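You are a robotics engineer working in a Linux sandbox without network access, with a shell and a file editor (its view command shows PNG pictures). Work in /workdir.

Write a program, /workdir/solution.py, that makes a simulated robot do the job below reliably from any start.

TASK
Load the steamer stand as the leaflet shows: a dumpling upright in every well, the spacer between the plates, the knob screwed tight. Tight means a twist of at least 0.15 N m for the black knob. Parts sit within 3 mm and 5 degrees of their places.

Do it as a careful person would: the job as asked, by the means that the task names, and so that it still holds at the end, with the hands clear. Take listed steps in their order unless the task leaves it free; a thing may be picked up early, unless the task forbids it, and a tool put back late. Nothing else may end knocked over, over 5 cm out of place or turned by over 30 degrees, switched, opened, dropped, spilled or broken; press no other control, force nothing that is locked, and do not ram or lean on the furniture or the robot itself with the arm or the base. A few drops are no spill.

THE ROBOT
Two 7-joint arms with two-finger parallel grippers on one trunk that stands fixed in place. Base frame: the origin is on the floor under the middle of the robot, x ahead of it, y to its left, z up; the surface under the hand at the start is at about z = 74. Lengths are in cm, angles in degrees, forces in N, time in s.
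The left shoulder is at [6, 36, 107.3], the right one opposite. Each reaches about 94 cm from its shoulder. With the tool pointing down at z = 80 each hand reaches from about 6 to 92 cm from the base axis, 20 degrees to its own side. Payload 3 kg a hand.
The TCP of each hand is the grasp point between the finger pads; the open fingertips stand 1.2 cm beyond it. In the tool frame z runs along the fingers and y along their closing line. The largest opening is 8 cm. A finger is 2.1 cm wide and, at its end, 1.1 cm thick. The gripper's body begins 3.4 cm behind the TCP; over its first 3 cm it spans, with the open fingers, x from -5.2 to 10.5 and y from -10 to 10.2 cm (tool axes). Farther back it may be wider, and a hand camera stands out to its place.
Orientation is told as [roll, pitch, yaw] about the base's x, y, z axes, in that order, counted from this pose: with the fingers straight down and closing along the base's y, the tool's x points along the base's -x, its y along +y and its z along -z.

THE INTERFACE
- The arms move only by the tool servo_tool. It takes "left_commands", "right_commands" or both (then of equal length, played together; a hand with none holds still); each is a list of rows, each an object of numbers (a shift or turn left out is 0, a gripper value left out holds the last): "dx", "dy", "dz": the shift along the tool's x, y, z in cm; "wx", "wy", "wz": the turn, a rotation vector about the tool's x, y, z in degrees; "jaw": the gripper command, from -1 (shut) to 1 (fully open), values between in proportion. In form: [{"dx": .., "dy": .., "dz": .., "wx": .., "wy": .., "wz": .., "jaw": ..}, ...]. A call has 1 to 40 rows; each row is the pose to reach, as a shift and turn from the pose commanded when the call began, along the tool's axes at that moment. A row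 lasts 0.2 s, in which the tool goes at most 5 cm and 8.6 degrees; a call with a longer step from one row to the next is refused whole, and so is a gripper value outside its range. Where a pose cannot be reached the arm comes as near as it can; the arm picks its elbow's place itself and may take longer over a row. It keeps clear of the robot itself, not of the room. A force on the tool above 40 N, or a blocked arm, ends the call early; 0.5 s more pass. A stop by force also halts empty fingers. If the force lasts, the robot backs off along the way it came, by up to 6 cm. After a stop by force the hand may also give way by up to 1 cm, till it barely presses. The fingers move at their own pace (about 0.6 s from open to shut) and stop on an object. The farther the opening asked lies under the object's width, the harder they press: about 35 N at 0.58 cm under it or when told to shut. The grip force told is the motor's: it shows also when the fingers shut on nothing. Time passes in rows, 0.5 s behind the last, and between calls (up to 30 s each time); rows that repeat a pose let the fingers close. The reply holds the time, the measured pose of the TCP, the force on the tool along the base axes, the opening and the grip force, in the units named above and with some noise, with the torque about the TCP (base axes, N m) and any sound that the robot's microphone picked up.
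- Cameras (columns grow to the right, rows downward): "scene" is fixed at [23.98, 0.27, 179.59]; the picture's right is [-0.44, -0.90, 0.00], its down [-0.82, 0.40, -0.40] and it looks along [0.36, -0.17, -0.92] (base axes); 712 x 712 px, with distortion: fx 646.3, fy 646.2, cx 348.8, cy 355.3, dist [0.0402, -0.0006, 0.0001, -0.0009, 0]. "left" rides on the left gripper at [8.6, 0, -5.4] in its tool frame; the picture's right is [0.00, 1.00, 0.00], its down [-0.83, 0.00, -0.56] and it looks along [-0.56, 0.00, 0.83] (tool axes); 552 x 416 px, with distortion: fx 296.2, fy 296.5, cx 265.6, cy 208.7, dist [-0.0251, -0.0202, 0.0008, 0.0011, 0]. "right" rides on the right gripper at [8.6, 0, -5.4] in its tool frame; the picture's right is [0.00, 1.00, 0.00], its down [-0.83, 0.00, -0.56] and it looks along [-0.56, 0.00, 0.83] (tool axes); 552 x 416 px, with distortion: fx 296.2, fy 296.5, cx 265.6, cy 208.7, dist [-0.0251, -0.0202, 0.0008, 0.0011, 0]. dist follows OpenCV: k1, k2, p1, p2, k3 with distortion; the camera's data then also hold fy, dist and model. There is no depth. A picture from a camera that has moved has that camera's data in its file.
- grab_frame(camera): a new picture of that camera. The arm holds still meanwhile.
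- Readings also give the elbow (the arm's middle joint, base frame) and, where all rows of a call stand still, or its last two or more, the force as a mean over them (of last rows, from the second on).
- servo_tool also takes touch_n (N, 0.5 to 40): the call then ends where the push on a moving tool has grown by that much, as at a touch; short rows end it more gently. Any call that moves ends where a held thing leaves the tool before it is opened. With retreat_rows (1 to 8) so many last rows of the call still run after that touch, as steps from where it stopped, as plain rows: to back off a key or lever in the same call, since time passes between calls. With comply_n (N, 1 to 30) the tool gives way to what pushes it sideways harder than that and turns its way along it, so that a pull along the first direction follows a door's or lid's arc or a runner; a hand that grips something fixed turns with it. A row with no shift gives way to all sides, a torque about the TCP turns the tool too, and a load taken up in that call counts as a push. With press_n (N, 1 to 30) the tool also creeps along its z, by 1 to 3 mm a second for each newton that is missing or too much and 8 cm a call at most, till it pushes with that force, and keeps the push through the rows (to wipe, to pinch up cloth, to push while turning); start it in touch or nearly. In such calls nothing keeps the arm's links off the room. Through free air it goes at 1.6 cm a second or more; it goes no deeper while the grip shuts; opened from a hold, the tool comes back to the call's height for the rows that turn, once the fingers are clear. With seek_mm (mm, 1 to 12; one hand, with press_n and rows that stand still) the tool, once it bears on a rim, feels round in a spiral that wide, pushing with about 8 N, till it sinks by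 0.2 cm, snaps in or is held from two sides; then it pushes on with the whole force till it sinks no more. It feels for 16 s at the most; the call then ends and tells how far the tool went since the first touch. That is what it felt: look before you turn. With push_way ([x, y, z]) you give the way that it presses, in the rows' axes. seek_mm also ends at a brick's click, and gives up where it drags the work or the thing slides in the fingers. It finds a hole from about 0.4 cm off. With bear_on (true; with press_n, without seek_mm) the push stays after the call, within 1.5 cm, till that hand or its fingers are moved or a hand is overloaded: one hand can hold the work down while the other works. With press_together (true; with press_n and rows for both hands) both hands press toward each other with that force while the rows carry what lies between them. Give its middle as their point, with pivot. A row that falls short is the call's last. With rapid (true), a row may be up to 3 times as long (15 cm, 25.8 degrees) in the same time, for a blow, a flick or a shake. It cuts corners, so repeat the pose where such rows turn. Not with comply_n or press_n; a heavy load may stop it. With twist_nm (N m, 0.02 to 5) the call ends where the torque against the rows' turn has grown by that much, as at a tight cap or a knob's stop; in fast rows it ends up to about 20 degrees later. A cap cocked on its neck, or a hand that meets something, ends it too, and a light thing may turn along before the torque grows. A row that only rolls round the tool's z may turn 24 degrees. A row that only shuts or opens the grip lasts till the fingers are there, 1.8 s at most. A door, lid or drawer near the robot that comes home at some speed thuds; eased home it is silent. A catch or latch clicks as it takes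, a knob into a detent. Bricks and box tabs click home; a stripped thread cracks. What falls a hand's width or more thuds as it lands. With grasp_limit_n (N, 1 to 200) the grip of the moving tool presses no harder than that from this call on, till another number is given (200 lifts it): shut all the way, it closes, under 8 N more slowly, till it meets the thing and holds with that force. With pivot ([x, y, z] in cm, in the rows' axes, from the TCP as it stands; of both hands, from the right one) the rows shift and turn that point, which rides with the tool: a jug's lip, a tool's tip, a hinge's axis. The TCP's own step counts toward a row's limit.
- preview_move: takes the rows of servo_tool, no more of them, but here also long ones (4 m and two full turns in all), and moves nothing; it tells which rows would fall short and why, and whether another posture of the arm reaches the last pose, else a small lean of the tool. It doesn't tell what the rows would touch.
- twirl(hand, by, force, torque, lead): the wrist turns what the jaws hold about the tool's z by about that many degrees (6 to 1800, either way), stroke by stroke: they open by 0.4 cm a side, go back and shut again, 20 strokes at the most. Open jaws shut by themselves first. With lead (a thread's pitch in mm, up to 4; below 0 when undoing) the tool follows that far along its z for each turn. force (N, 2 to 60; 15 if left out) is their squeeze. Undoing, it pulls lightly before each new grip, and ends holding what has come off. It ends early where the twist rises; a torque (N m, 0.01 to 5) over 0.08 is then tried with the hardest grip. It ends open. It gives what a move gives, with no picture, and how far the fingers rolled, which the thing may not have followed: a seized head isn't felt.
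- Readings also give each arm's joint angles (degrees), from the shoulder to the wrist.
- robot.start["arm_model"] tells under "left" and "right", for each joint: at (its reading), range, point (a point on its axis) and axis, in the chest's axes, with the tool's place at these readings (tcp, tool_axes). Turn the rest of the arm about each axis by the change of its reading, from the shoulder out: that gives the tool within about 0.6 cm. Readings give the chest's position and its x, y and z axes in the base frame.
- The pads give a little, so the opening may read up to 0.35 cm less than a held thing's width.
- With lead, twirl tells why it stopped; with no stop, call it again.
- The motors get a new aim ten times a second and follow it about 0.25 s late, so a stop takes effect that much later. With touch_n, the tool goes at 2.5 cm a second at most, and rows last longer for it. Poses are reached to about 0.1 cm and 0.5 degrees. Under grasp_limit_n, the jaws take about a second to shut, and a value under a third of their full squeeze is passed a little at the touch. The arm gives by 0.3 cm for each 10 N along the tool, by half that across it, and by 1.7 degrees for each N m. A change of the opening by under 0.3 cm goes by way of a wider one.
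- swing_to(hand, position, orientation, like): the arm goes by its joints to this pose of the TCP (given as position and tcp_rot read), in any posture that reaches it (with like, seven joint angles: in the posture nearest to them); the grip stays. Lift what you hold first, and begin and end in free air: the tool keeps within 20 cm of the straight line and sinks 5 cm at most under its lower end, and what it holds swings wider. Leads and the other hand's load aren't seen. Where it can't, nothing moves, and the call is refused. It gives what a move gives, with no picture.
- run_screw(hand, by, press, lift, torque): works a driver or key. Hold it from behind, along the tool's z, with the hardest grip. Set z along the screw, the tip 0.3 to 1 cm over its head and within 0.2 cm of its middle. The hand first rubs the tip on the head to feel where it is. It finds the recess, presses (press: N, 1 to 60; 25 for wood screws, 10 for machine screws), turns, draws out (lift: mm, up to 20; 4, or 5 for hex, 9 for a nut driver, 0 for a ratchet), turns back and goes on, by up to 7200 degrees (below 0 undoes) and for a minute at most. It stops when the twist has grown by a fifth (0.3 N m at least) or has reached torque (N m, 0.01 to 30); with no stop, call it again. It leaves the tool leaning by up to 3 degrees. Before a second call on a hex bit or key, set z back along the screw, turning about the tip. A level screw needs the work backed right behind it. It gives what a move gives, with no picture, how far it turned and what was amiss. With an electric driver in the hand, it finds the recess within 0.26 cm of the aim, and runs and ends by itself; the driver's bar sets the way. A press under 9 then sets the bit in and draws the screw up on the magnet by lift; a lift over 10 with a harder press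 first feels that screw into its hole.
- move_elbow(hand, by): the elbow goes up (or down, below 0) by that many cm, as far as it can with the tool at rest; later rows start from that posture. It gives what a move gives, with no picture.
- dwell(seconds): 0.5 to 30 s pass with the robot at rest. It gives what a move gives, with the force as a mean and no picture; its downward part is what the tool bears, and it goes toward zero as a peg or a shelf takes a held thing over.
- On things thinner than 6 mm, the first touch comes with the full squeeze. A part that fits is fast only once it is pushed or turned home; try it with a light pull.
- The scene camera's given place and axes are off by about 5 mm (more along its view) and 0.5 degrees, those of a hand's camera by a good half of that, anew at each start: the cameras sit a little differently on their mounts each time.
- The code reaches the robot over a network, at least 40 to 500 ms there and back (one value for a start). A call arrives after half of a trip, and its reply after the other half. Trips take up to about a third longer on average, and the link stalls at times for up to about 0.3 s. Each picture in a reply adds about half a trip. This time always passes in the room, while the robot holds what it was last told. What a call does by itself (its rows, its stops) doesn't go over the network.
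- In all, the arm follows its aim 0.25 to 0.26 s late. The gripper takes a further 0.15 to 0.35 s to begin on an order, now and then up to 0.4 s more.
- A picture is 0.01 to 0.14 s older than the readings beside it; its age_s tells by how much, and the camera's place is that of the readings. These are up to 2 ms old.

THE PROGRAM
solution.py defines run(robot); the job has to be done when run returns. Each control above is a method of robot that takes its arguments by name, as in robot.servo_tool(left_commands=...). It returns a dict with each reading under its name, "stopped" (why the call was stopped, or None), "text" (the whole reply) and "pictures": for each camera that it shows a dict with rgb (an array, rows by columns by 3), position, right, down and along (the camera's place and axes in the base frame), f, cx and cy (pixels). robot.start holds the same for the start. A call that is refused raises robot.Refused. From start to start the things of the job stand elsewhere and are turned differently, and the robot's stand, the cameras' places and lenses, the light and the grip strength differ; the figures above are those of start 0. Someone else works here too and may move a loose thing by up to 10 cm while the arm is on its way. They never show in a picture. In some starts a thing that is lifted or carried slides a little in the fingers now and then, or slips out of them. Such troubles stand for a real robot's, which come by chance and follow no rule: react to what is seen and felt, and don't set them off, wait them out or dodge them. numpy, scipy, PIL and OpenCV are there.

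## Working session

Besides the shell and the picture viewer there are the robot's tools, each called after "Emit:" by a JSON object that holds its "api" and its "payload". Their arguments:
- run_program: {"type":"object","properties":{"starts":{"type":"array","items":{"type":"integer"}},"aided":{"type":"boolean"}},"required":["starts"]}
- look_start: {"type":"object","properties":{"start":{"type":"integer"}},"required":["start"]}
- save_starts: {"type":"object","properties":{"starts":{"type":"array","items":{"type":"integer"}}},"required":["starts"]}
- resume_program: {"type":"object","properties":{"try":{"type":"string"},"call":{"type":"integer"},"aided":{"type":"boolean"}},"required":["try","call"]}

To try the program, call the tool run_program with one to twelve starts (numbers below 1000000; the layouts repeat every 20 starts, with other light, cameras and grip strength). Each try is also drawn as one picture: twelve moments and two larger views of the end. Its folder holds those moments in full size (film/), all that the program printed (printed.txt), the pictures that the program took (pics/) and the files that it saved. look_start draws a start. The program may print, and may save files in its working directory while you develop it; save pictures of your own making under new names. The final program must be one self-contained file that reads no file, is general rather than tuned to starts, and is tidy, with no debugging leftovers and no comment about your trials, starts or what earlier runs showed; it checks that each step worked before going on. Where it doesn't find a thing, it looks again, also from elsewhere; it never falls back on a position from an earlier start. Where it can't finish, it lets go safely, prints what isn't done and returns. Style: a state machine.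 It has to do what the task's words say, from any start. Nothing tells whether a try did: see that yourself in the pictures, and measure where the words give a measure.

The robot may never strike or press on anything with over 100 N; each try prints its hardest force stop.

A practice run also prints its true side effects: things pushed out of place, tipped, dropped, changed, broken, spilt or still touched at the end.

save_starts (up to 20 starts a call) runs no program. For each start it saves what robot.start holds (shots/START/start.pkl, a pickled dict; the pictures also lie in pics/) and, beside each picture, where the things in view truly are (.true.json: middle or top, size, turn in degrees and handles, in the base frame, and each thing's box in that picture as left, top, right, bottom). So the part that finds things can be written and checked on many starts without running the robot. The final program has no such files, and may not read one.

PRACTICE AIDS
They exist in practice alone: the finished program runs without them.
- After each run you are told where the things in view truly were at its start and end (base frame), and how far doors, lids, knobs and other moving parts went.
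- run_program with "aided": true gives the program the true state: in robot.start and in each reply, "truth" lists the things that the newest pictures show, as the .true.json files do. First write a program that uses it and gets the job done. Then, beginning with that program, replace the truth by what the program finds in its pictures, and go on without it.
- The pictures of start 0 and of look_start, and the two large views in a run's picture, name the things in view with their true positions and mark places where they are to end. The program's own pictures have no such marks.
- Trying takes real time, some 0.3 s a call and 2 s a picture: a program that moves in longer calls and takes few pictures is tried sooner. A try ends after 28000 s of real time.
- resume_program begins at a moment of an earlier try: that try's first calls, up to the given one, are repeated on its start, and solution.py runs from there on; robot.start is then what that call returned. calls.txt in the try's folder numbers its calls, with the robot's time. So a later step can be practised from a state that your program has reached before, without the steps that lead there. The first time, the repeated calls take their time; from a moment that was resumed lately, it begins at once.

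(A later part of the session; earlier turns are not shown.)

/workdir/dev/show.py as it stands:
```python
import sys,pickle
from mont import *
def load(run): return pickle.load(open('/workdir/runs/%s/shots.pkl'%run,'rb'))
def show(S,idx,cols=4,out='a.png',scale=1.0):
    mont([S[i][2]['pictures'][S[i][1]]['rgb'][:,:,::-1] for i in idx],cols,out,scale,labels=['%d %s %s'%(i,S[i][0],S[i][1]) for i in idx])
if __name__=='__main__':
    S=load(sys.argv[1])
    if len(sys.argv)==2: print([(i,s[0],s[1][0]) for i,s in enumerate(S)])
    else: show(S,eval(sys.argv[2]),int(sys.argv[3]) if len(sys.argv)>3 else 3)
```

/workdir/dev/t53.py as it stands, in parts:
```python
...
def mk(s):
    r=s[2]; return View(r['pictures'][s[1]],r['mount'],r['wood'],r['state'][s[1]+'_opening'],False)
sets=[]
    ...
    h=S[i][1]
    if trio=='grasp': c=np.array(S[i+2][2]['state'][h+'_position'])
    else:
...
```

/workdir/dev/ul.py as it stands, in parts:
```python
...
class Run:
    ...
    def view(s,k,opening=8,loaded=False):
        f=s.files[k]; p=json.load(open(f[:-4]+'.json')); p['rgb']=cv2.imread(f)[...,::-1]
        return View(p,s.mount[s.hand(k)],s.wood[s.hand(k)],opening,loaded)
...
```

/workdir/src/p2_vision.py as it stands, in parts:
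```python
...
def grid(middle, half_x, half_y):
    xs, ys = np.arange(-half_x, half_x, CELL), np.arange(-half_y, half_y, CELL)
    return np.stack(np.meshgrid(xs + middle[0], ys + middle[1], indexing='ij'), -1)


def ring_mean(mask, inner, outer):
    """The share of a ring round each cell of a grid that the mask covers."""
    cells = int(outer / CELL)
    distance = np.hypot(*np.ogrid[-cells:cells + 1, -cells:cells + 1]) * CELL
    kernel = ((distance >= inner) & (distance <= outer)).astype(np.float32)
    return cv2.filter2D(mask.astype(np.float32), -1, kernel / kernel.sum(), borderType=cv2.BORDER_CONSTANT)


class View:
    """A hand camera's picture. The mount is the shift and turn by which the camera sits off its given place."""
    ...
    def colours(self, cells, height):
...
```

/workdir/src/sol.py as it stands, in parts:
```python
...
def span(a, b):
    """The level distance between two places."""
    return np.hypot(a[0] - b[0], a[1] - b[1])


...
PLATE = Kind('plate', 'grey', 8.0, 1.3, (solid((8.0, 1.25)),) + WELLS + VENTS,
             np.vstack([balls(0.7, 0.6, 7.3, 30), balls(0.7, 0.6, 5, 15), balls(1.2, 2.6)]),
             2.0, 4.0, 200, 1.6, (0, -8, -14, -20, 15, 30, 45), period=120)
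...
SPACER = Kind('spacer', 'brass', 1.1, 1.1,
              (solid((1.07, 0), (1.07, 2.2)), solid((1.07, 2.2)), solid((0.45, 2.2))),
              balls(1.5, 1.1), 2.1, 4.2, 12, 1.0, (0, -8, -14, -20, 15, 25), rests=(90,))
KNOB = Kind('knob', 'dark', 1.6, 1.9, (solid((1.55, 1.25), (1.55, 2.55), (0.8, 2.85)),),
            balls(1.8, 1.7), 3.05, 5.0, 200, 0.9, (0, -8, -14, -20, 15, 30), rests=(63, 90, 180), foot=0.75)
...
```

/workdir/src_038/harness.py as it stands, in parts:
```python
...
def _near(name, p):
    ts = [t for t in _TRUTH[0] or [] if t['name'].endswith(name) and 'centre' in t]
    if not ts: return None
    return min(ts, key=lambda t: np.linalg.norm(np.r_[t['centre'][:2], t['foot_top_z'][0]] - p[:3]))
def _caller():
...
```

Emit:
{"api": "run_program", "payload": {"starts": [14,3,7,10,21,36], "aided": true}}

```text
start 14: the program ran to its end; ended at 2301 s after 1111 calls; force stops 0; side effects: none; picture: runs/039_start14/film.png
truly, at the start (base frame, cm): steamer stand middle [55.2, 11.9, 81.4], turned -90.0 degrees; steamer plate middle [68.7, 28.9, 76.8], turned -90.0 degrees; rice dumpling middle [49.2, -4.1, 76.9], turned -90.0 degrees; rice dumpling middle [49.2, -13.6, 76.9], turned -53.0 degrees; rice dumpling middle [48.0, -20.9, 76.9], turned -89.0 degrees; steamer plate middle [51.3, 37.3, 76.8], turned 90.0 degrees; rice dumpling middle [58.0, -2.5, 76.9], turned 69.0 degrees; rice dumpling middle [57.7, -15.3, 76.9], turned 29.0 degrees; rice dumpling middle [57.3, -21.9, 76.9], turned 121.0 degrees; brass spacer middle [71.2, -4.1, 76.1], turned -90.0 degrees; black knob middle [71.2, 46.9, 76.4], turned -90.0 degrees; brown board middle [60.2, 11.9, 74.5], turned -90.0 degrees; steamer stand leaflet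 middle [93.8, -8.8, 87.3], turned -90.0 degrees
truly, at the end (base frame, cm): steamer stand middle [55.1, 11.8, 81.4], turned -90.0 degrees; steamer plate middle [55.1, 11.9, 84.8], turned -45.0 degrees; rice dumpling middle [51.8, 8.6, 79.5], turned 78.0 degrees; rice dumpling middle [56.5, 7.4, 85.3], turned -36.0 degrees; steamer plate middle [55.1, 11.9, 79.0], turned 134.0 degrees; rice dumpling middle [50.7, 13.1, 85.3], turned 94.0 degrees; rice dumpling middle [58.3, 15.1, 85.3], turned 170.0 degrees; black knob middle [17.3, 5.6, 6.1], turned 166.0 degrees; orange t-shirt middle [53.9, 71.2, 77.8]; blue plastic basin middle [64.5, 70.7, 76.5], turned -90.0 degrees; checked towel middle [74.3, 71.5, 76.9]
dumplings: the dumpling has moved
landed spacer (array([2.14, 4.41, 4.37]), 2)
spacer: forced drop
landed spacer (array([ 0.08, -5.56,  4.37]), 178)
spacer: forced drop
landed knob (array([-3.66, -2.54, 10.77]), 90)
knob: forced drop
landed knob (array([-37.85,  -6.19, -68.93]), 90)
knob: forced drop
knob: no knob is in view
knob: no knob is in view
knob: no knob is in view
knob: no knob is in view
knob: no knob is in view
knob: no knob is in view
Not done. Still to be loaded: knob (1). The knob is not tight.

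start 3: the program ran to its end; ended at 3119 s after 1210 calls; force stops 0; side effects: none; picture: runs/039_start3/film.png
truly, at the start (base frame, cm): steamer stand middle [56.0, -3.0, 81.4], turned -90.0 degrees; steamer plate middle [69.5, 14.0, 76.8], turned -90.0 degrees; rice dumpling middle [50.0, -19.0, 76.9], turned -90.0 degrees; rice dumpling middle [50.0, -28.5, 76.9], turned -53.0 degrees; rice dumpling middle [50.0, -38.0, 76.9], turned -16.0 degrees; steamer plate middle [53.0, 24.0, 76.8], turned -90.0 degrees; rice dumpling middle [60.0, -19.0, 76.9], turned -90.0 degrees; rice dumpling middle [60.0, -28.5, 76.9], turned -53.0 degrees; rice dumpling middle [60.0, -38.0, 76.9], turned -16.0 degrees; brass spacer middle [72.0, -19.0, 76.1], turned -90.0 degrees; black knob middle [72.0, 32.0, 76.4], turned -90.0 degrees; brown board middle [61.0, -3.0, 74.5], turned -90.0 degrees
truly, at the end (base frame, cm): steamer stand middle [57.4, -2.0, 81.4], turned -93.0 degrees; steamer plate middle [57.4, -2.0, 84.8], turned -58.0 degrees; rice dumpling middle [53.6, -4.4, 79.5], turned 37.0 degrees; rice dumpling middle [53.5, 0.1, 85.3], turned -7.0 degrees; rice dumpling middle [61.3, 0.4, 85.3], turned -31.0 degrees; steamer plate middle [57.5, -2.0, 79.0], turned 2.0 degrees; rice dumpling middle [57.3, 2.6, 79.5], turned 28.0 degrees; rice dumpling middle [57.6, -6.6, 85.3], turned -146.0 degrees; black knob middle [57.4, -2.0, 88.0], turned -31.0 degrees; orange t-shirt middle [53.9, 56.2, 77.8]; blue plastic basin middle [64.5, 55.7, 76.5], turned -90.0 degrees; checked towel middle [74.3, 56.5, 76.9]
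dumplings: the dumpling has moved
landed spacer (array([-4.62,  0.23,  4.37]), 91)
spacer: forced drop
spacer: the spacer does not stand upright
landed spacer (array([-5.16,  1.63,  4.37]), 178)
spacer: forced drop
landed knob (array([-1.79,  0.97, 11.57]), 8)
knob: forced drop
landed knob (array([-3.15, -1.33, 10.77]), 90)
knob: forced drop
The steamer stand is loaded and its knob is tight.

start 7: the program ran to its end; ended at 2982 s after 1387 calls; force stops 0; side effects: none; picture: runs/039_start7/film.png
truly, at the start (base frame, cm): steamer stand middle [62.9, 5.0, 81.4], turned -118.0 degrees; steamer plate middle [74.5, 24.0, 76.8], turned -90.0 degrees; rice dumpling middle [55.0, -9.0, 76.9], turned -90.0 degrees; rice dumpling middle [55.0, -18.5, 76.9], turned -53.0 degrees; rice dumpling middle [55.3, -26.5, 76.9], turned 151.0 degrees; steamer plate middle [58.0, 34.0, 76.8], turned -90.0 degrees; rice dumpling middle [65.0, -9.0, 76.9], turned -90.0 degrees; rice dumpling middle [65.0, -18.5, 76.9], turned -53.0 degrees; rice dumpling middle [66.1, -27.1, 76.9], turned 82.0 degrees; brass spacer middle [77.0, -9.0, 76.1], turned -90.0 degrees; black knob middle [77.0, 42.0, 76.4], turned -90.0 degrees; brown board middle [66.0, 7.0, 74.5], turned -90.0 degrees
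truly, at the end (base frame, cm): steamer stand middle [62.5, 5.5, 81.4], turned -111.0 degrees; steamer plate middle [62.5, 5.6, 84.8], turned -172.0 degrees; rice dumpling middle [59.1, 2.6, 79.5], turned -65.0 degrees; rice dumpling middle [58.1, 7.2, 85.3], turned -105.0 degrees; rice dumpling middle [66.1, 8.4, 85.3], turned 154.0 degrees; steamer plate middle [62.5, 5.5, 79.0], turned 9.0 degrees; rice dumpling middle [66.9, 4.0, 79.5], turned -6.0 degrees; rice dumpling middle [63.2, 1.1, 85.3], turned 94.0 degrees; black knob middle [62.5, 5.5, 88.0], turned -178.0 degrees; orange t-shirt middle [58.8, 66.2, 77.8]; blue plastic basin middle [69.5, 65.7, 76.5], turned -90.0 degrees
landed spacer (array([3.62, 0.94, 4.38]), 90)
spacer: forced drop
spacer: the spacer does not stand upright
stand_up: the fingers did not close on the spacer
spacer: the spacer does not stand upright
stand_up: the fingers did not close on the spacer
spacer: the spacer does not stand upright
landed spacer (array([-3.87,  0.4 ,  4.48]), 91)
spacer: forced drop
gather_strays: the hand has no room to put the dumpling in its place
landed knob (array([ 2.68, -7.26, 10.68]), 0)
knob: forced drop
knob: the knob is not where it was
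landed knob (array([ 1.84,  4.44, 10.78]), 90)
knob: forced drop
knob: the knob does not stand upright
knob: the knob does not stand upright
The steamer stand is loaded and its knob is tight.

start 10: the program ran to its end; ended at 4012 s after 1535 calls; force stops 0; side effects: none; picture: runs/039_start10/film.png
truly, at the start (base frame, cm): steamer stand middle [51.0, 2.0, 81.4], turned -90.0 degrees; steamer plate middle [64.5, 19.0, 76.8], turned -90.0 degrees; rice dumpling middle [45.0, -14.0, 76.9], turned -90.0 degrees; rice dumpling middle [45.0, -23.5, 76.9], turned -53.0 degrees; rice dumpling middle [46.6, -33.1, 76.9], turned -119.0 degrees; steamer plate middle [48.0, 29.0, 76.8], turned -90.0 degrees; rice dumpling middle [56.5, -15.7, 76.9], turned 70.0 degrees; rice dumpling middle [55.0, -23.5, 76.9], turned -53.0 degrees; rice dumpling middle [55.0, -33.0, 76.9], turned -16.0 degrees; brass spacer middle [68.4, -14.4, 76.1], turned 86.0 degrees; black knob middle [67.0, 37.0, 76.4], turned -90.0 degrees; brown board middle [56.0, 2.0, 74.5], turned -90.0 degrees; steamer stand leaflet middle [86.5, -14.5, 87.3], turned -95.0 degrees
truly, at the end (base frame, cm): steamer stand middle [51.2, 1.3, 81.4], turned -97.0 degrees; steamer plate middle [51.2, 1.3, 84.8], turned -58.0 degrees; rice dumpling middle [47.1, 3.5, 85.3], turned -43.0 degrees; rice dumpling middle [55.1, 3.7, 85.3], turned -112.0 degrees; steamer plate middle [51.2, 1.3, 79.0], turned 122.0 degrees; rice dumpling middle [47.3, -1.3, 79.5], turned -79.0 degrees; rice dumpling middle [55.3, -1.1, 79.5], turned -60.0 degrees; rice dumpling middle [51.5, -3.3, 85.3], turned -1.0 degrees; black knob middle [51.2, 1.3, 88.0], turned 146.0 degrees; orange t-shirt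 middle [48.9, 61.2, 77.8]; blue plastic basin middle [59.5, 60.7, 76.5], turned -90.0 degrees; checked towel middle [69.3, 61.5, 76.9]
landed spacer (array([-3.54,  2.49,  4.45]), 2)
spacer: forced drop
dumplings: the dumpling has moved
landed spacer (array([-0.19,  2.54,  4.35]), 112)
spacer: forced drop
spacer: the spacer does not stand upright
landed knob (array([-5.09, -3.24, 10.65]), 0)
knob: forced drop
landed knob (array([ 0.68,  4.23, 10.75]), 90)
knob: forced drop
gather_strays: the fingers did not close on the knob
gather_strays: the fingers did not close on the knob
gather_strays: the fingers did not close on the knob
gather_strays: the fingers did not close on the knob
gather_strays: the fingers did not close on the knob
The steamer stand is loaded and its knob is tight.

start 21: the program ran to its end; ended at 2185 s after 1070 calls; force stops 0; side effects: none; picture: runs/039_start21/film.png
truly, at the start (base frame, cm): steamer stand middle [61.0, 2.0, 81.4], turned -90.0 degrees; steamer plate middle [74.5, 19.0, 76.8], turned -90.0 degrees; rice dumpling middle [53.1, -12.2, 76.9], turned 6.0 degrees; rice dumpling middle [53.8, -21.8, 76.9], turned -133.0 degrees; rice dumpling middle [53.1, -30.9, 76.9], turned 37.0 degrees; steamer plate middle [58.0, 29.0, 76.8], turned -90.0 degrees; rice dumpling middle [65.0, -14.0, 76.9], turned -90.0 degrees; rice dumpling middle [64.7, -21.8, 76.9], turned 121.0 degrees; rice dumpling middle [65.0, -33.0, 76.9], turned -16.0 degrees; brass spacer middle [77.0, -14.0, 76.1], turned -90.0 degrees; black knob middle [77.0, 37.0, 76.4], turned -90.0 degrees; brown board middle [66.0, 2.0, 74.5], turned -90.0 degrees
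truly, at the end (base frame, cm): steamer stand middle [60.7, 2.4, 81.4], turned -91.0 degrees; steamer plate middle [60.7, 2.4, 84.8], turned -56.0 degrees; rice dumpling middle [60.5, 7.0, 79.5], turned 96.0 degrees; rice dumpling middle [56.5, 4.6, 85.3], turned -113.0 degrees; rice dumpling middle [60.9, -2.1, 85.3], turned 107.0 degrees; steamer plate middle [60.7, 2.5, 79.0], turned 3.0 degrees; rice dumpling middle [56.9, 0.0, 79.5], turned 31.0 degrees; rice dumpling middle [64.8, 0.5, 79.5], turned 115.0 degrees; rice dumpling middle [64.6, 5.1, 85.3], turned 19.0 degrees; brass spacer middle [60.7, 2.4, 81.9], turned -33.0 degrees; black knob middle [60.7, 2.4, 88.0], turned -166.0 degrees; orange t-shirt middle [58.8, 61.2, 77.8]; blue plastic basin middle [69.5, 60.7, 76.5], turned -90.0 degrees; checked towel middle [79.3, 61.5, 76.9]
spacer: the spacer slipped out of the fingers
landed spacer (array([  1.49, -12.99,   0.98]), 90)
spacer: forced drop
spacer: the spacer does not stand upright
spacer: the spacer does not stand upright
landed knob (array([-4.01, -3.38, 10.78]), 90)
knob: forced drop
gather_strays: the dumpling slipped out of the fingers
gather_strays: the fingers did not close on the knob
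landed knob (array([ 3.17, -2.96, 10.78]), 90)
knob: forced drop
gather_strays: the dumpling slipped out of the fingers
The steamer stand is loaded and its knob is tight.

start 36: the program ran to its end; ended at 4272 s after 1755 calls; force stops 0; side effects: none; picture: runs/039_start36/film.png
truly, at the start (base frame, cm): steamer stand middle [61.0, 7.0, 81.4], turned -90.0 degrees; steamer plate middle [74.5, 24.0, 76.8], turned -90.0 degrees; rice dumpling middle [55.0, -9.0, 76.9], turned -90.0 degrees; rice dumpling middle [55.0, -18.5, 76.9], turned -53.0 degrees; rice dumpling middle [54.8, -25.8, 76.9], turned 146.0 degrees; steamer plate middle [58.0, 34.0, 76.8], turned -90.0 degrees; rice dumpling middle [65.0, -9.0, 76.9], turned -90.0 degrees; rice dumpling middle [65.0, -18.5, 76.9], turned -53.0 degrees; rice dumpling middle [65.0, -28.0, 76.9], turned -16.0 degrees; brass spacer middle [76.1, -8.5, 76.1], turned 13.0 degrees; black knob middle [77.7, 35.9, 76.4], turned -65.0 degrees; brown board middle [66.0, 7.0, 74.5], turned -90.0 degrees
truly, at the end (base frame, cm): steamer stand middle [58.9, 4.3, 81.4], turned -90.0 degrees; steamer plate middle [58.8, 4.3, 84.8], turned -56.0 degrees; rice dumpling middle [55.1, 1.7, 79.5], turned 78.0 degrees; rice dumpling middle [54.6, 6.3, 85.3], turned -32.0 degrees; rice dumpling middle [59.2, -0.2, 85.3], turned 128.0 degrees; steamer plate middle [58.8, 4.2, 79.0], turned 5.0 degrees; rice dumpling middle [58.5, 8.8, 79.5], turned 20.0 degrees; rice dumpling middle [73.8, 18.6, 76.9], turned -36.0 degrees; black knob middle [62.9, 2.5, 85.8], turned 52.0 degrees; blue plastic basin middle [69.5, 65.7, 76.5], turned -90.0 degrees
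landed spacer (array([-8.58,  7.79,  1.04]), 180)
spacer: forced drop
landed spacer (array([2.8 , 1.74, 4.54]), 0)
spacer: forced drop
check_wells: the left hand did not get through: stopped in row 5 (left hand): the force on the tool changed by as much as was asked; the commanded pose now lies on the row's line, as far along as the tool got
check_wells: the left hand did not get through: stopped in row 5 (left hand): the force on the tool changed by as much as was asked; the commanded pose now lies on the row's line, as far along as the tool got
landed knob (array([-1.23,  5.2 , 10.74]), 90)
knob: forced drop
gather_strays: the fingers did not close on the knob
gather_strays: the fingers did not close on the knob
gather_strays: the fingers did not close on the knob
knob: the knob is not where it was
landed knob (array([ 3.97, -2.33, 10.74]), 90)
knob: forced drop
gather_strays: the fingers did not close on the knob
gather_strays: the fingers did not close on the knob
gather_strays: the fingers did not close on the knob
gather_strays: the fingers did not close on the knob
gather_strays: the fingers did not close on the knob
gather_strays: the fingers did not close on the knob
gather_strays: the fingers did not close on the knob
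gather_strays: the fingers did not close on the knob
Not done. Still to be loaded: knob (1), dumpling (1). The knob is not tight.
```

```bash
cd /workdir/runs; for s in 36 10 21 7; do echo "== $s"; grep -B1 -A1 "SETBACK the fingers did not close" 039_start$s/log.txt >/dev/null; grep -n "LUMP\|close_on/grip \|SETBACK\|LANDED" 039_start$s/log.txt | grep -v "dumplings/fetch\|_plate/mount" | awk '{l=$0; sub(/J \[.*E[0-9]+/,"",l); sub(/F \[[^]]*\] Tz [^ ]*/,"",l); print substr(l,1,190)}' | grep -i "knob\|stand_up\|take_off" | tail -32; done
```

```text
== 36
1480:2828.7    LUMP knob [array([58.03,  8.78, 83.36])] ([58.1, 8.9, 85.8], 90)
1488:2852.1 l gather_strays/take_off/close_on/grip [58.01, 8.77, 85.71] [0.2, 0.0, -117.8]  op 2.88 ff 8.6   
1523:2935.3 l stand_up/grasp/close_on/grip [57.38, 26.01, 77.04] [0.1, -19.6, -1.2]  op 2.99 ff 42.3   
1646:3085.3 l knob/fetch/take/grasp/close_on/grip [57.74, 25.92, 77.18] [0.1, 0.1, -20.7]  op 3.08 ff 42.2   
1653:3095.3 LANDED knob (array([ 3.97, -2.33, 10.74]), 90)
1654:3095.3 SETBACK forced drop knob/carry_to
1698:3190.5    LUMP knob [array([62.78,  1.76, 83.36])] ([62.8, 1.9, 85.8], 90)
1706:3212.8 l gather_strays/take_off/close_on/grip [62.6, 6.79, 85.8] [0.0, -0.4, -116.9]  op 3.52 ff 7.0   
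1766:3365.5    LUMP knob [array([62.8 ,  1.76, 83.36])] ([62.8, 1.9, 85.8], 90)
1773:3382.3 r gather_strays/take_off/close_on/grip [62.79, 1.82, 85.81] [0.0, -0.1, 13.7]  op 3.7 ff 5.3   
1775:3384.0 SETBACK the fingers did not close on the knob gather_strays/take_off/close_on/grip
1820:3486.4    LUMP knob [array([62.84,  2.28, 83.36])] ([62.7, 2.5, 85.8], 90)
1827:3504.7 r gather_strays/take_off/close_on/grip [62.79, 2.32, 85.79] [0.4, 0.0, 14.0]  op 3.75 ff 5.5   
1829:3506.1 SETBACK the fingers did not close on the knob gather_strays/take_off/close_on/grip
1874:3605.7    LUMP knob [array([62.58,  2.28, 83.36])] ([62.7, 2.5, 85.8], 90)
1881:3623.3 r gather_strays/take_off/close_on/grip [62.64, 2.32, 85.7] [0.0, 0.2, 14.1]  op 3.76 ff 5.5   
1883:3624.5 SETBACK the fingers did not close on the knob gather_strays/take_off/close_on/grip
1928:3728.9    LUMP knob [array([62.82,  2.26, 83.36])] ([62.8, 2.6, 85.8], 90)
1935:3748.4 r gather_strays/take_off/close_on/grip [62.85, 2.25, 85.79] [0.0, -0.2, 13.9]  op 3.72 ff 5.6   
1937:3749.7 SETBACK the fingers did not close on the knob gather_strays/take_off/close_on/grip
1982:3855.5    LUMP knob [array([62.87,  2.27, 83.36])] ([62.8, 2.4, 85.8], 90)
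1989:3875.6 r gather_strays/take_off/close_on/grip [62.87, 2.32, 85.77] [0.1, -0.1, 13.6]  op 3.74 ff 5.8   
1991:3877.0 SETBACK the fingers did not close on the knob gather_strays/take_off/close_on/grip
2039:3986.0    LUMP knob [array([62.82,  2.27, 83.36])] ([62.8, 2.5, 85.8], 90)
2046:4004.2 r gather_strays/take_off/close_on/grip [62.76, 2.24, 85.78] [-0.1, -0.2, 13.8]  op 3.73 ff 5.2   
2048:4005.9 SETBACK the fingers did not close on the knob gather_strays/take_off/close_on/grip
2093:4111.8    LUMP knob [array([62.8 ,  2.26, 83.36])] ([62.8, 2.5, 85.8], 90)
2100:4130.9 r gather_strays/take_off/close_on/grip [62.8, 2.25, 85.69] [0.2, 0.2, 13.8]  op 3.76 ff 4.7   
2102:4132.2 SETBACK the fingers did not close on the knob gather_strays/take_off/close_on/grip
2147:4243.5    LUMP knob [array([62.83,  2.27, 83.36])] ([62.9, 2.5, 85.8], 90)
2154:4264.0 r gather_strays/take_off/close_on/grip [62.8, 2.3, 85.78] [0.2, -0.2, 14.1]  op 3.71 ff 9.6   
2156:4265.6 SETBACK the fingers did not close on the knob gather_strays/take_off/close_on/grip
== 10
430: 960.8 l gather_strays/take_off/close_on/grip [47.65, 4.42, 80.19] [0.1, 22.1, 172.7]  op 2.18 ff 5.5   
665:1464.8 r gather_strays/take_off/close_on/grip [50.75, 4.38, 80.33] [0.1, 30.0, 102.3]  op 2.16 ff 7.6   
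773:1669.8 l stand_up/grasp/close_on/grip [45.72, 17.33, 76.96] [0.1, -19.9, 74.9]  op 2.16 ff 10.1   
1081:2183.6 l knob/fetch/take/grasp/close_on/grip [66.94, 37.01, 77.2] [-0.3, 0.2, 61.0]  op 3.05 ff 28.0   
1088:2196.0 LANDED knob (array([-5.09, -3.24, 10.65]), 0)
1089:2196.0 SETBACK forced drop knob/carry_to
1133:2303.9    LUMP knob [array([46.11, -1.42, 83.35])] ([46.0, -1.5, 85.7], 0)
1140:2322.6 r gather_strays/take_off/close_on/grip [46.14, -1.42, 85.93] [-0.3, 8.1, 40.6]  op 3.12 ff 6.9   
1229:2444.7 r knob/fetch/take/grasp/close_on/grip [45.15, -20.46, 77.23] [0.0, 0.1, 51.3]  op 3.04 ff 27.9   
1236:2455.6 LANDED knob (array([ 0.68,  4.23, 10.75]), 90)
1237:2455.6 SETBACK forced drop knob/carry_to
1281:2563.4    LUMP knob [array([51.87,  6.12, 83.35])] ([51.8, 6.1, 85.8], 90)
1289:2586.2 l gather_strays/take_off/close_on/grip [54.73, 4.75, 85.77] [-0.3, -0.2, -12.6]  op 3.65 ff 5.7   
1350:2752.5    LUMP knob [array([51.62,  6.34, 83.35])] ([51.7, 6.1, 85.8], 90)
1359:2779.0 l gather_strays/take_off/close_on/grip [51.6, 6.39, 85.64] [-0.2, 0.3, -112.9]  op 3.6 ff 7.5   
1361:2780.5 SETBACK the fingers did not close on the knob gather_strays/take_off/close_on/grip
1406:2901.3    LUMP knob [array([51.62,  6.11, 83.35])] ([51.8, 6.1, 85.8], 90)
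1414:2925.2 l gather_strays/take_off/close_on/grip [51.61, 6.2, 85.8] [0.2, 0.1, -113.2]  op 3.65 ff 4.2   
1416:2926.8 SETBACK the fingers did not close on the knob gather_strays/take_off/close_on/grip
1461:3048.0    LUMP knob [array([51.86,  6.35, 83.35])] ([51.8, 6.1, 85.8], 90)
1469:3072.5 l gather_strays/take_off/close_on/grip [51.94, 6.31, 85.73] [0.3, -0.1, -112.8]  op 3.68 ff 4.2   
1471:3074.1 SETBACK the fingers did not close on the knob gather_strays/take_off/close_on/grip
1519:3193.6    LUMP knob [array([52.12,  6.1 , 83.35])] ([52.1, 6.0, 85.8], 90)
1527:3217.8 l gather_strays/take_off/close_on/grip [52.17, 6.05, 85.68] [0.1, 0.2, -113.2]  op 3.68 ff 4.4   
1529:3219.4 SETBACK the fingers did not close on the knob gather_strays/take_off/close_on/grip
1574:3334.7    LUMP knob [array([52.38,  6.1 , 83.35])] ([52.4, 5.9, 85.8], 90)
1582:3360.0 l gather_strays/take_off/close_on/grip [52.45, 6.07, 85.77] [-0.2, 0.0, -112.8]  op 3.68 ff 7.1   
1584:3361.4 SETBACK the fingers did not close on the knob gather_strays/take_off/close_on/grip
1632:3487.9    LUMP knob [array([53.34,  4.61, 83.35])] ([53.9, 5.0, 84.8], 63)
1640:3513.0 l gather_strays/take_off/close_on/grip [53.42, 4.65, 85.95] [0.0, -8.2, -123.3]  op 3.38 ff 5.2   
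1683:3618.5 r stand_up/grasp/close_on/grip [46.33, -17.16, 76.74] [-0.1, 0.0, -45.0]  op 3.06 ff 27.9   
1814:3802.2 r knob/fetch/take/grasp/close_on/grip [46.58, -17.6, 77.15] [0.0, 0.0, 94.2]  op 3.11 ff 28.2   
== 21
387: 543.9 r stand_up/grasp/close_on/grip [62.47, -10.9, 76.69] [0.0, -0.3, 84.1]  op 2.19 ff 11.2   
425: 623.4 r stand_up/grasp/close_on/grip [70.62, -22.37, 76.87] [0.3, -24.2, 101.7]  op 2.13 ff 10.8   
684: 959.5 l knob/fetch/take/grasp/close_on/grip [77.06, 37.11, 77.08] [0.3, 0.0, 61.1]  op 3.09 ff 37.4   
691: 969.5 LANDED knob (array([-4.01, -3.38, 10.78]), 90)
692: 969.5 SETBACK forced drop knob/carry_to
736:1056.4    LUMP knob [array([57.32, -1.36, 83.32])] ([57.0, -1.2, 85.8], 90)
744:1074.8 r gather_strays/take_off/close_on/grip [61.49, -2.44, 85.76] [-0.3, 0.0, -39.0]  op 3.52 ff 5.6   
747:1085.8 SETBACK the dumpling slipped out of the fingers gather_strays/take_off/set_aside/set_down/travel/go
793:1187.9    LUMP knob [array([57.31, -1.36, 83.32])] ([57.0, -1.2, 85.8], 90)
800:1203.6 r gather_strays/take_off/close_on/grip [57.37, -1.38, 85.67] [-0.1, 0.0, 63.9]  op 3.61 ff 7.6   
802:1205.1 SETBACK the fingers did not close on the knob gather_strays/take_off/close_on/grip
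847:1303.5    LUMP knob [array([57.3 , -1.37, 83.32])] ([57.1, -1.3, 85.8], 90)
854:1318.9 r gather_strays/take_off/close_on/grip [57.34, -1.38, 85.77] [-0.1, -0.2, 73.6]  op 3.42 ff 6.5   
891:1395.5 r stand_up/grasp/close_on/grip [54.71, -23.49, 77.04] [-0.1, 53.1, -85.8]  op 3.22 ff 37.4   
1010:1519.4 r knob/fetch/take/grasp/close_on/grip [55.21, -23.25, 77.15] [0.2, 0.1, 84.4]  op 3.06 ff 37.2   
1017:1528.8 LANDED knob (array([ 3.17, -2.96, 10.78]), 90)
1018:1528.8 SETBACK forced drop knob/carry_to
1062:1617.0    LUMP knob [array([64.33, -0.6 , 83.32])] ([64.2, -0.8, 85.8], 90)
1070:1636.5 l gather_strays/take_off/close_on/grip [64.82, 4.78, 85.68] [0.1, -0.1, 52.1]  op 3.68 ff 4.1   
1073:1648.6 SETBACK the dumpling slipped out of the fingers gather_strays/take_off/set_aside/set_down/travel/go
1116:1740.9    LUMP knob [array([64.32, -0.58, 83.32])] ([64.2, -0.8, 85.8], 90)
1123:1755.8 r gather_strays/take_off/close_on/grip [64.27, -0.54, 85.67] [0.1, 0.0, 11.2]  op 3.43 ff 7.7   
1160:1834.4 r stand_up/grasp/close_on/grip [57.67, -20.63, 77.06] [-0.1, 52.9, -64.0]  op 3.02 ff 36.4   
1304:1999.7 r knob/fetch/take/grasp/close_on/grip [57.58, -20.52, 77.18] [0.3, -0.1, 26.8]  op 2.97 ff 37.1   
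== 7
269: 433.1 r gather_strays/take_off/close_on/grip [67.02, 3.08, 80.21] [-0.3, 21.7, -67.4]  op 3.5 ff 7.4   
337: 607.2 l gather_strays/take_off/close_on/grip [66.42, 6.16, 80.25] [-0.1, 21.8, -6.4]  op 2.19 ff 8.4   
520: 878.7 l stand_up/grasp/close_on/grip [56.07, 24.04, 76.67] [-0.3, -0.2, -23.7]  op 3.03 ff 10.3   
522: 879.9 SETBACK the fingers did not close on the spacer stand_up/grasp/close_on/grip
603:1018.2 l stand_up/grasp/close_on/grip [56.09, 24.11, 76.71] [0.1, 0.0, -13.4]  op 3.05 ff 10.5   
605:1019.3 SETBACK the fingers did not close on the spacer stand_up/grasp/close_on/grip
678:1140.0 l stand_up/grasp/close_on/grip [56.1, 24.16, 76.67] [-0.1, -0.4, -43.7]  op 2.14 ff 11.6   
720:1222.6 l stand_up/grasp/close_on/grip [55.96, 23.94, 77.02] [-0.1, -24.0, 46.5]  op 2.14 ff 12.1   
855:1470.2 r gather_strays/take_off/close_on/grip [59.15, 2.58, 80.15] [0.0, -20.0, 76.0]  op 3.52 ff 7.1   
856:1470.2 SETBACK the hand has no room to put the dumpling in its place gather_strays/take_off/set_aside/set_down/best_yaw
914:1625.7 l gather_strays/take_off/close_on/grip [59.31, 5.68, 80.23] [0.1, 21.7, -169.4]  op 2.14 ff 8.4   
952:1703.6 l stand_up/grasp/close_on/grip [58.19, 23.6, 76.82] [0.2, -20.3, 36.4]  op 2.15 ff 10.5   
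1251:2115.4 l knob/fetch/take/grasp/close_on/grip [77.02, 42.21, 77.17] [-0.3, -0.1, 65.3]  op 3.08 ff 29.7   
1258:2126.2 LANDED knob (array([ 2.68, -7.26, 10.68]), 0)
1259:2126.2 SETBACK forced drop knob/carry_to
1284:2170.2 SETBACK the knob is not where it was knob/fetch/take/sight
1310:2226.7 r gather_strays/take_off/close_on/grip [66.04, -1.99, 85.74] [-0.2, -0.1, -30.9]  op 3.16 ff 6.7   
1359:2323.2 r knob/fetch/take/grasp/close_on/grip [57.79, -15.86, 77.1] [-0.1, 0.1, -8.8]  op 3.08 ff 30.2   
1366:2332.5 LANDED knob (array([ 1.84,  4.44, 10.78]), 90)
1367:2332.5 SETBACK forced drop knob/carry_to
1401:2400.3 l gather_strays/take_off/close_on/grip [64.94, 10.03, 86.07] [0.2, 22.0, -63.5]  op 3.61 ff 4.4   
1452:2498.3 SETBACK the knob does not stand upright knob/fetch/take/grasp
1534:2576.0 SETBACK the knob does not stand upright knob/fetch/take/grasp
1568:2640.7 l stand_up/grasp/close_on/grip [56.66, 27.88, 76.67] [-0.1, 0.1, -29.0]  op 3.37 ff 30.1   
1607:2723.7 l stand_up/grasp/close_on/grip [56.4, 27.59, 77.03] [-0.3, 52.6, 40.1]  op 3.04 ff 30.5   
1694:2811.5 l knob/fetch/take/grasp/close_on/grip [56.59, 27.6, 77.2] [0.0, 0.1, -39.2]  op 3.05 ff 29.7   
```

```bash
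cd /workdir/runs; grep -B12 "SETBACK the left hand did not get" 039_start36/log.txt | cut -c1-230; grep -h "LUMP" 039_*/log.txt | cut -c1-130 | awk 'NR%1==0' | head -70
```

```text
 854.1    MEAS search plate [62.64  6.77 77.31 95.5  -0.2   0.18] score 1.00 from guess 0.05 ERR [ 0.04 -0.03  0.11] yaw -0.5 tilt 0
 854.1    MEAS check_wells dumpling [58.83  4.16 77.56  0.    0.    0.  ] score 0.78 from guess 0.09 ERR [ 0.03 -0.04 -0.04] yaw 0.0 tilt 0
 854.1    MEAS check_wells dumpling [66.85  4.86 77.56  0.    0.    0.  ] score 1.00 from guess 0.02 ERR [ 0.05 -0.04  0.06] yaw 0.0 tilt 0
 854.1    MEAS check_wells dumpling [62.4  11.32 77.56  0.    0.    0.  ] score 0.97 from guess 0.20 ERR [0.   0.02 0.06] yaw 0.0 tilt 0
 859.8 r check_wells/grasp/hover/use/park/go [60.2, -21.0, 99.7] [0.2, 4.5, 82.9] F [-0.3, -0.5, 0.0] Tz -0.02 op 5.38 ff 0.0 J [-30  12  49 118 -16  56 -55] E137  
 863.4 r check_wells/grasp/hover/use/park/go [59.08, -42.97, 103.12] [-0.1, 0.0, 0.2] F [-0.8, -0.6, -1.2] Tz 0.01 op 5.38 ff 0.1 J [-41   0  34 124   0  55  -7] E139  
 866.8 l check_wells/grasp/hover/open [58.91, 50.99, 103.07] [0.2, 0.3, 0.1] F [1.1, -0.3, 0.2] Tz -0.02 op 5.53 ff 0.1 J [ -2   2 -13 121   0  56 -16] E138  
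 871.2 l check_wells/grasp/hover/travel/go [62.39, 11.24, 92.56] [0.2, 21.8, 56.4] F [0.0, 0.1, 0.0] Tz 0.0 op 5.39 ff 0.2 J [ 17  24   1 106  24  57  60] E132  
 873.0 l check_wells/grasp/hover/go [62.41, 11.33, 85.16] [-0.4, 22.2, 56.2] F [0.3, -0.2, 0.3] Tz -0.02 op 5.39 ff 0.0 J [ 16  31   2 107  26  49  56] E130  
 873.0 PIC 105 left check_wells/grasp/look
 873.0    MEAS grasp dumpling [62.34 11.29 77.56  0.    0.    0.  ] score 0.89 from guess 0.07 ERR [-0.06 -0.01  0.06] yaw 0.0 tilt 0
 875.8 l check_wells/grasp/straddle/go [62.41, 11.32, 82.03] [0.0, 22.3, 56.4] F [0.2, -0.2, 0.7] Tz 0.0 op 5.39 ff 0.0 J [ 16  35   3 106  27  47  55] E128  ['stopped in row 5 (left hand): the force on the tool changed by as much
 875.8 SETBACK the left hand did not get through: stopped in row 5 (left hand): the force on the tool changed by as much as was asked; the commanded pose now lies on the row's line, as far along as the tool got check_wells/grasp/s
--
1243.0 PIC 148 right check_wells/view_stack/look
1243.0    MEAS search plate [62.6   6.78 77.3  94.7   0.34 -0.04] score 1.00 from guess 0.04 ERR [ 0.   -0.02  0.1 ] yaw -0.3 tilt 0
1243.0    MEAS check_wells dumpling [58.84  4.2  77.56  0.    0.    0.  ] score 0.83 from guess 0.05 ERR [ 0.04  0.   -0.04] yaw 0.0 tilt 0
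1243.0    MEAS check_wells dumpling [66.84  4.81 77.56  0.    0.    0.  ] score 0.96 from guess 0.08 ERR [0.04 0.01 0.06] yaw 0.0 tilt 0
1243.0    MEAS check_wells dumpling [62.47 11.33 77.56  0.    0.    0.  ] score 0.90 from guess 0.25 ERR [0.07 0.03 0.06] yaw 0.0 tilt 0
1248.7 r check_wells/grasp/hover/use/park/go [59.0, -42.97, 103.01] [0.3, 0.1, -0.1] F [0.6, 0.0, -0.4] Tz 0.0 op 6.04 ff 0.1 J [ -6   0  -1 124   0  55  -7] E139  
1252.0 l check_wells/grasp/hover/open [58.99, 50.93, 103.04] [0.2, -0.1, 0.2] F [-0.5, 0.0, 0.4] Tz -0.01 op 5.9 ff 0.1 J [  0   2 -16 121   0  55 -16] E138  
1256.0 l check_wells/grasp/hover/travel/go [62.34, 11.28, 92.77] [0.3, 22.3, 56.6] F [0.1, 0.0, 0.0] Tz 0.01 op 5.56 ff 0.0 J [ 18  24   0 106  25  58  59] E133  
1258.7 l check_wells/grasp/hover/go [62.49, 11.38, 85.09] [-0.2, 21.9, 56.1] F [-0.1, -1.4, -0.7] Tz 0.04 op 5.55 ff 0.1 J [ 18  32   0 107  27  50  55] E129  
1258.7 PIC 149 left check_wells/grasp/look
1258.7    MEAS grasp dumpling [62.41 11.31 77.56  0.    0.    0.  ] score 0.83 from guess 0.07 ERR [0.01 0.01 0.06] yaw 0.0 tilt 0
1261.6 l check_wells/grasp/straddle/go [62.52, 11.29, 81.97] [-0.2, 21.9, 56.1] F [0.4, 0.7, 0.2] Tz 0.01 op 5.37 ff 0.1 J [ 18  35   1 106  28  47  54] E128  ['stopped in row 5 (left hand): the force on the tool changed by as muc
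1261.6 SETBACK the left hand did not get through: stopped in row 5 (left hand): the force on the tool changed by as much as was asked; the commanded pose now lies on the row's line, as far along as the tool got check_wells/grasp/s
 529.8    LUMP spacer [array([47.57,  4.43, 77.55])] ([47.5, 4.4, 79.5], 2)
 726.6    LUMP spacer [array([47.57,  4.42, 77.55])] ([47.5, 4.5, 79.5], 2)
 929.3    LUMP spacer [array([47.59,  4.42, 77.55])] ([47.5, 4.4, 79.6], 0)
1445.6    LUMP spacer [array([50.81,  4.39, 77.55])] ([50.9, 4.4, 79.4], 112)
2303.9    LUMP knob [array([46.11, -1.42, 83.35])] ([46.0, -1.5, 85.7], 0)
2563.4    LUMP knob [array([51.87,  6.12, 83.35])] ([51.8, 6.1, 85.8], 90)
2752.5    LUMP knob [array([51.62,  6.34, 83.35])] ([51.7, 6.1, 85.8], 90)
2901.3    LUMP knob [array([51.62,  6.11, 83.35])] ([51.8, 6.1, 85.8], 90)
3048.0    LUMP knob [array([51.86,  6.35, 83.35])] ([51.8, 6.1, 85.8], 90)
3193.6    LUMP knob [array([52.12,  6.1 , 83.35])] ([52.1, 6.0, 85.8], 90)
3334.7    LUMP knob [array([52.38,  6.1 , 83.35])] ([52.4, 5.9, 85.8], 90)
3487.9    LUMP knob [array([53.34,  4.61, 83.35])] ([53.9, 5.0, 84.8], 63)
 435.8    LUMP spacer [array([57.17, 15.96, 77.53])] ([57.3, 16.1, 79.4], 2)
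 606.2    LUMP spacer [array([57.43, 16.19, 77.53])] ([57.3, 16.1, 79.5], 2)
 907.4    LUMP spacer [array([55.17,  6.1 , 77.53])] ([55.2, 6.1, 79.4], 178)
1367.5    LUMP knob [array([51.67,  9.65, 83.33])] ([51.5, 9.3, 85.8], 90)
1515.1    LUMP knob [array([51.42,  9.64, 83.33])] ([51.5, 9.3, 85.8], 90)
1812.6    LUMP knob [] ([17.3, 5.6, 6.1], 90)
1909.2    LUMP knob [] ([17.3, 5.6, 6.1], 90)
2002.8    LUMP knob [] ([17.3, 5.6, 6.1], 90)
2095.8    LUMP knob [] ([17.3, 5.6, 6.1], 90)
2194.6    LUMP knob [] ([17.3, 5.6, 6.1], 90)
2287.5    LUMP knob [] ([17.3, 5.6, 6.1], 90)
1056.4    LUMP knob [array([57.32, -1.36, 83.32])] ([57.0, -1.2, 85.8], 90)
1187.9    LUMP knob [array([57.31, -1.36, 83.32])] ([57.0, -1.2, 85.8], 90)
1303.5    LUMP knob [array([57.3 , -1.37, 83.32])] ([57.1, -1.3, 85.8], 90)
1617.0    LUMP knob [array([64.33, -0.6 , 83.32])] ([64.2, -0.8, 85.8], 90)
1740.9    LUMP knob [array([64.32, -0.58, 83.32])] ([64.2, -0.8, 85.8], 90)
 584.5    LUMP spacer [array([52.16, -1.67, 77.53])] ([52.2, -1.7, 79.4], 91)
 779.2    LUMP spacer [array([52.43, -1.67, 77.53])] ([52.3, -1.6, 79.4], 91)
1383.0    LUMP spacer [array([51.65, -0.2 , 77.53])] ([51.7, -0.3, 79.4], 178)
1935.3    LUMP knob [array([55.19, -0.96, 83.33])] ([55.1, -1.0, 86.6], 8)
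2207.4    LUMP knob [array([53.94, -3.21, 83.33])] ([53.8, -3.3, 85.8], 90)
2405.4    LUMP knob [array([53.69, -3.22, 83.33])] ([53.8, -3.3, 85.8], 90)
2597.1    LUMP knob [array([53.68, -3.48, 83.33])] ([53.8, -3.3, 85.8], 90)
 562.8    LUMP spacer [array([65.61,  8.52, 77.56])] ([65.5, 8.5, 79.6], 0)
 748.6    LUMP spacer [] ([65.5, 8.5, 79.6], 0)
 768.1    LUMP spacer [] ([65.5, 8.5, 79.6], 0)
 997.3    LUMP spacer [array([65.59,  8.28, 77.56])] ([65.5, 8.4, 79.5], 2)
1171.7    LUMP spacer [] ([65.5, 8.4, 79.6], 0)
1192.1    LUMP spacer [] ([65.5, 8.4, 79.6], 0)
1380.2    LUMP spacer [array([65.56,  8.29, 77.56])] ([65.5, 8.3, 79.5], 2)
1562.8    LUMP spacer [array([65.57,  8.29, 77.56])] ([65.4, 8.3, 79.6], 0)
2141.7    LUMP knob [array([61.27, 11.99, 83.36])] ([61.3, 11.9, 85.8], 90)
2259.5    LUMP knob [array([61.51, 12.  , 83.36])] ([61.5, 11.9, 85.8], 90)
2387.5    LUMP knob [array([61.51, 11.99, 83.36])] ([61.5, 11.9, 85.8], 90)
2657.4    LUMP knob [array([58.05,  8.8 , 83.36])] ([58.1, 8.9, 85.8], 90)
2828.7    LUMP knob [array([58.03,  8.78, 83.36])] ([58.1, 8.9, 85.8], 90)
3190.5    LUMP knob [array([62.78,  1.76, 83.36])] ([62.8, 1.9, 85.8], 90)
3365.5    LUMP knob [array([62.8 ,  1.76, 83.36])] ([62.8, 1.9, 85.8], 90)
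3486.4    LUMP knob [array([62.84,  2.28, 83.36])] ([62.7, 2.5, 85.8], 90)
3605.7    LUMP knob [array([62.58,  2.28, 83.36])] ([62.7, 2.5, 85.8], 90)
3728.9    LUMP knob [array([62.82,  2.26, 83.36])] ([62.8, 2.6, 85.8], 90)
3855.5    LUMP knob [array([62.87,  2.27, 83.36])] ([62.8, 2.4, 85.8], 90)
3986.0    LUMP knob [array([62.82,  2.27, 83.36])] ([62.8, 2.5, 85.8], 90)
4111.8    LUMP knob [array([62.8 ,  2.26, 83.36])] ([62.8, 2.5, 85.8], 90)
4243.5    LUMP knob [array([62.83,  2.27, 83.36])] ([62.9, 2.5, 85.8], 90)
 411.5    LUMP spacer [array([66.64,  6.18, 77.52])] ([66.6, 6.2, 79.4], 90)
 587.2    LUMP spacer [array([66.4 ,  6.16, 77.52])] ([66.5, 6.1, 79.5], 90)
1448.3    LUMP spacer [array([59.25,  5.67, 77.52])] ([59.1, 5.6, 79.5], 91)
1601.8    LUMP spacer [array([59.29,  5.67, 77.52])] ([59.1, 5.6, 79.5], 90)
```

```bash
cd /workdir/dev; cat > t55.py <<'E'
from ul import *
from show import load
def mk(s):
    r=s[2]; return View(r['pictures'][s[1]],r['mount'],r['wood'],r['state'][s[1]+'_opening'],False)
def share(views,plate,kind):
    cells, height = grid(plate, 9, 9), plate[2] + PLATE.waist + 1.2
    out = np.linalg.norm(cells - plate[:2], axis=2)
    shares = np.mean([ring_mean(view.colours(cells, height)[kind.colour], 0, kind.radius) for view in views], axis=0)
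    shares = cv2.GaussianBlur(shares, (0, 0), 1.5) * ((out > 2) & (out < PLATE.radius))
    return shares.max(), cells.reshape(-1,2)[shares.argmax()]
import collections
D=collections.defaultdict(list)
for r in sorted(glob.glob('../runs/039*')):
    S=load(r.split('/')[-1]); i=0; d=collections.defaultdict(list)
    while i<len(S)-2:
        if all('gather_strays/circle' in s[0] for s in S[i:i+3]):
            V=[mk(s) for s in S[i:i+3]]; c=np.array(S[i+1][2]['state'][S[i][1]+'_position'])
            T=[t for s in S[i:i+3] for t in s[2].get('truth') or [] if 'tilt' in t]
            P=[t for t in T if t['name'].endswith('plate') and span(t['centre'],c)<2]
            if P:
                t=max(P,key=lambda t:t['centre'][2]); plate=np.r_[t['centre'][:2],t['foot_top_z'][0]+0.05]
                for kind in (SPACER,KNOB):
                    on=[t for t in T if t['name'].endswith(kind.name) and 1.5<span(t['centre'],plate)<8 and 0<t['centre'][2]-plate[2]<4]
                    s,p=share(V,plate,kind)
                    d[kind.name,bool(on)].append(round(float(s),2) if not on or span(p,on[0]['centre'])<1 else -round(float(s),2))
            i+=3
        else: i+=1
    print(r)
    for k,v in sorted(d.items()): print('  ',k,sorted(v))
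E
python t55.py
```

```text
../runs/039_start10
   ('knob', False) [0.05, 0.05, 0.06, 0.07, 0.08, 0.08, 0.1, 0.11, 0.16, 0.18]
   ('knob', True) [0.76, 0.86, 0.89, 0.9, 0.9, 0.9, 0.91, 0.94]
   ('spacer', False) [0.0, 0.0, 0.0, 0.0, 0.0, 0.0, 0.0, 0.0, 0.0, 0.0, 0.0, 0.0, 0.0, 0.0]
   ('spacer', True) [0.66, 0.67, 0.68, 0.71]
../runs/039_start14
   ('knob', False) [0.13, 0.13, 0.14, 0.18, 0.18, 0.19, 0.24, 0.29, 0.3, 0.3, 0.3, 0.31, 0.34]
   ('knob', True) [0.92, 0.93]
   ('spacer', False) [0.0, 0.0, 0.0, 0.0, 0.0, 0.0, 0.0, 0.0, 0.0, 0.0, 0.0, 0.0]
   ('spacer', True) [0.7, 0.77, 0.79]
../runs/039_start21
   ('knob', False) [0.12, 0.14, 0.14, 0.16, 0.18, 0.21]
   ('knob', True) [0.87, 0.88, 0.9, 0.92, 0.93]
   ('spacer', False) [0.0, 0.0, 0.0, 0.0, 0.0, 0.0, 0.0, 0.0, 0.0, 0.07, 0.07]
../runs/039_start3
   ('knob', False) [0.09, 0.12, 0.13, 0.14, 0.15, 0.17, 0.17, 0.22, 0.25]
   ('knob', True) [0.86, 0.9, 0.91, 0.92]
   ('spacer', False) [0.0, 0.0, 0.0, 0.0, 0.0, 0.0, 0.0, 0.0, 0.0, 0.0]
   ('spacer', True) [0.65, 0.77, 0.77]
../runs/039_start36
   ('knob', False) [0.04, 0.05, 0.07, 0.1, 0.14, 0.17, 0.19, 0.22, 0.22, 0.24, 0.29]
   ('knob', True) [0.87, 0.87, 0.88, 0.88, 0.89, 0.89, 0.91, 0.92, 0.92, 0.92, 0.92, 0.93, 0.93, 0.94, 0.95]
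   ('spacer', False) [0.0, 0.0, 0.0, 0.0, 0.0, 0.0, 0.0, 0.0, 0.0, 0.0, 0.0, 0.0, 0.0, 0.0, 0.0, 0.0, 0.0, 0.0, 0.0, 0.15]
   ('spacer', True) [0.59, 0.59, 0.6, 0.61, 0.61, 0.62]
../runs/039_start7
   ('knob', False) [0.11, 0.12, 0.13, 0.13, 0.17, 0.18, 0.19, 0.2, 0.22, 0.26, 0.28, 0.28, 0.29]
   ('knob', True) [0.86, 0.86, 0.93]
   ('spacer', False) [0.0, 0.0, 0.0, 0.0, 0.0, 0.0, 0.0, 0.0, 0.0, 0.0, 0.0, 0.0]
   ('spacer', True) [0.7, 0.73, 0.73, 0.76]
```

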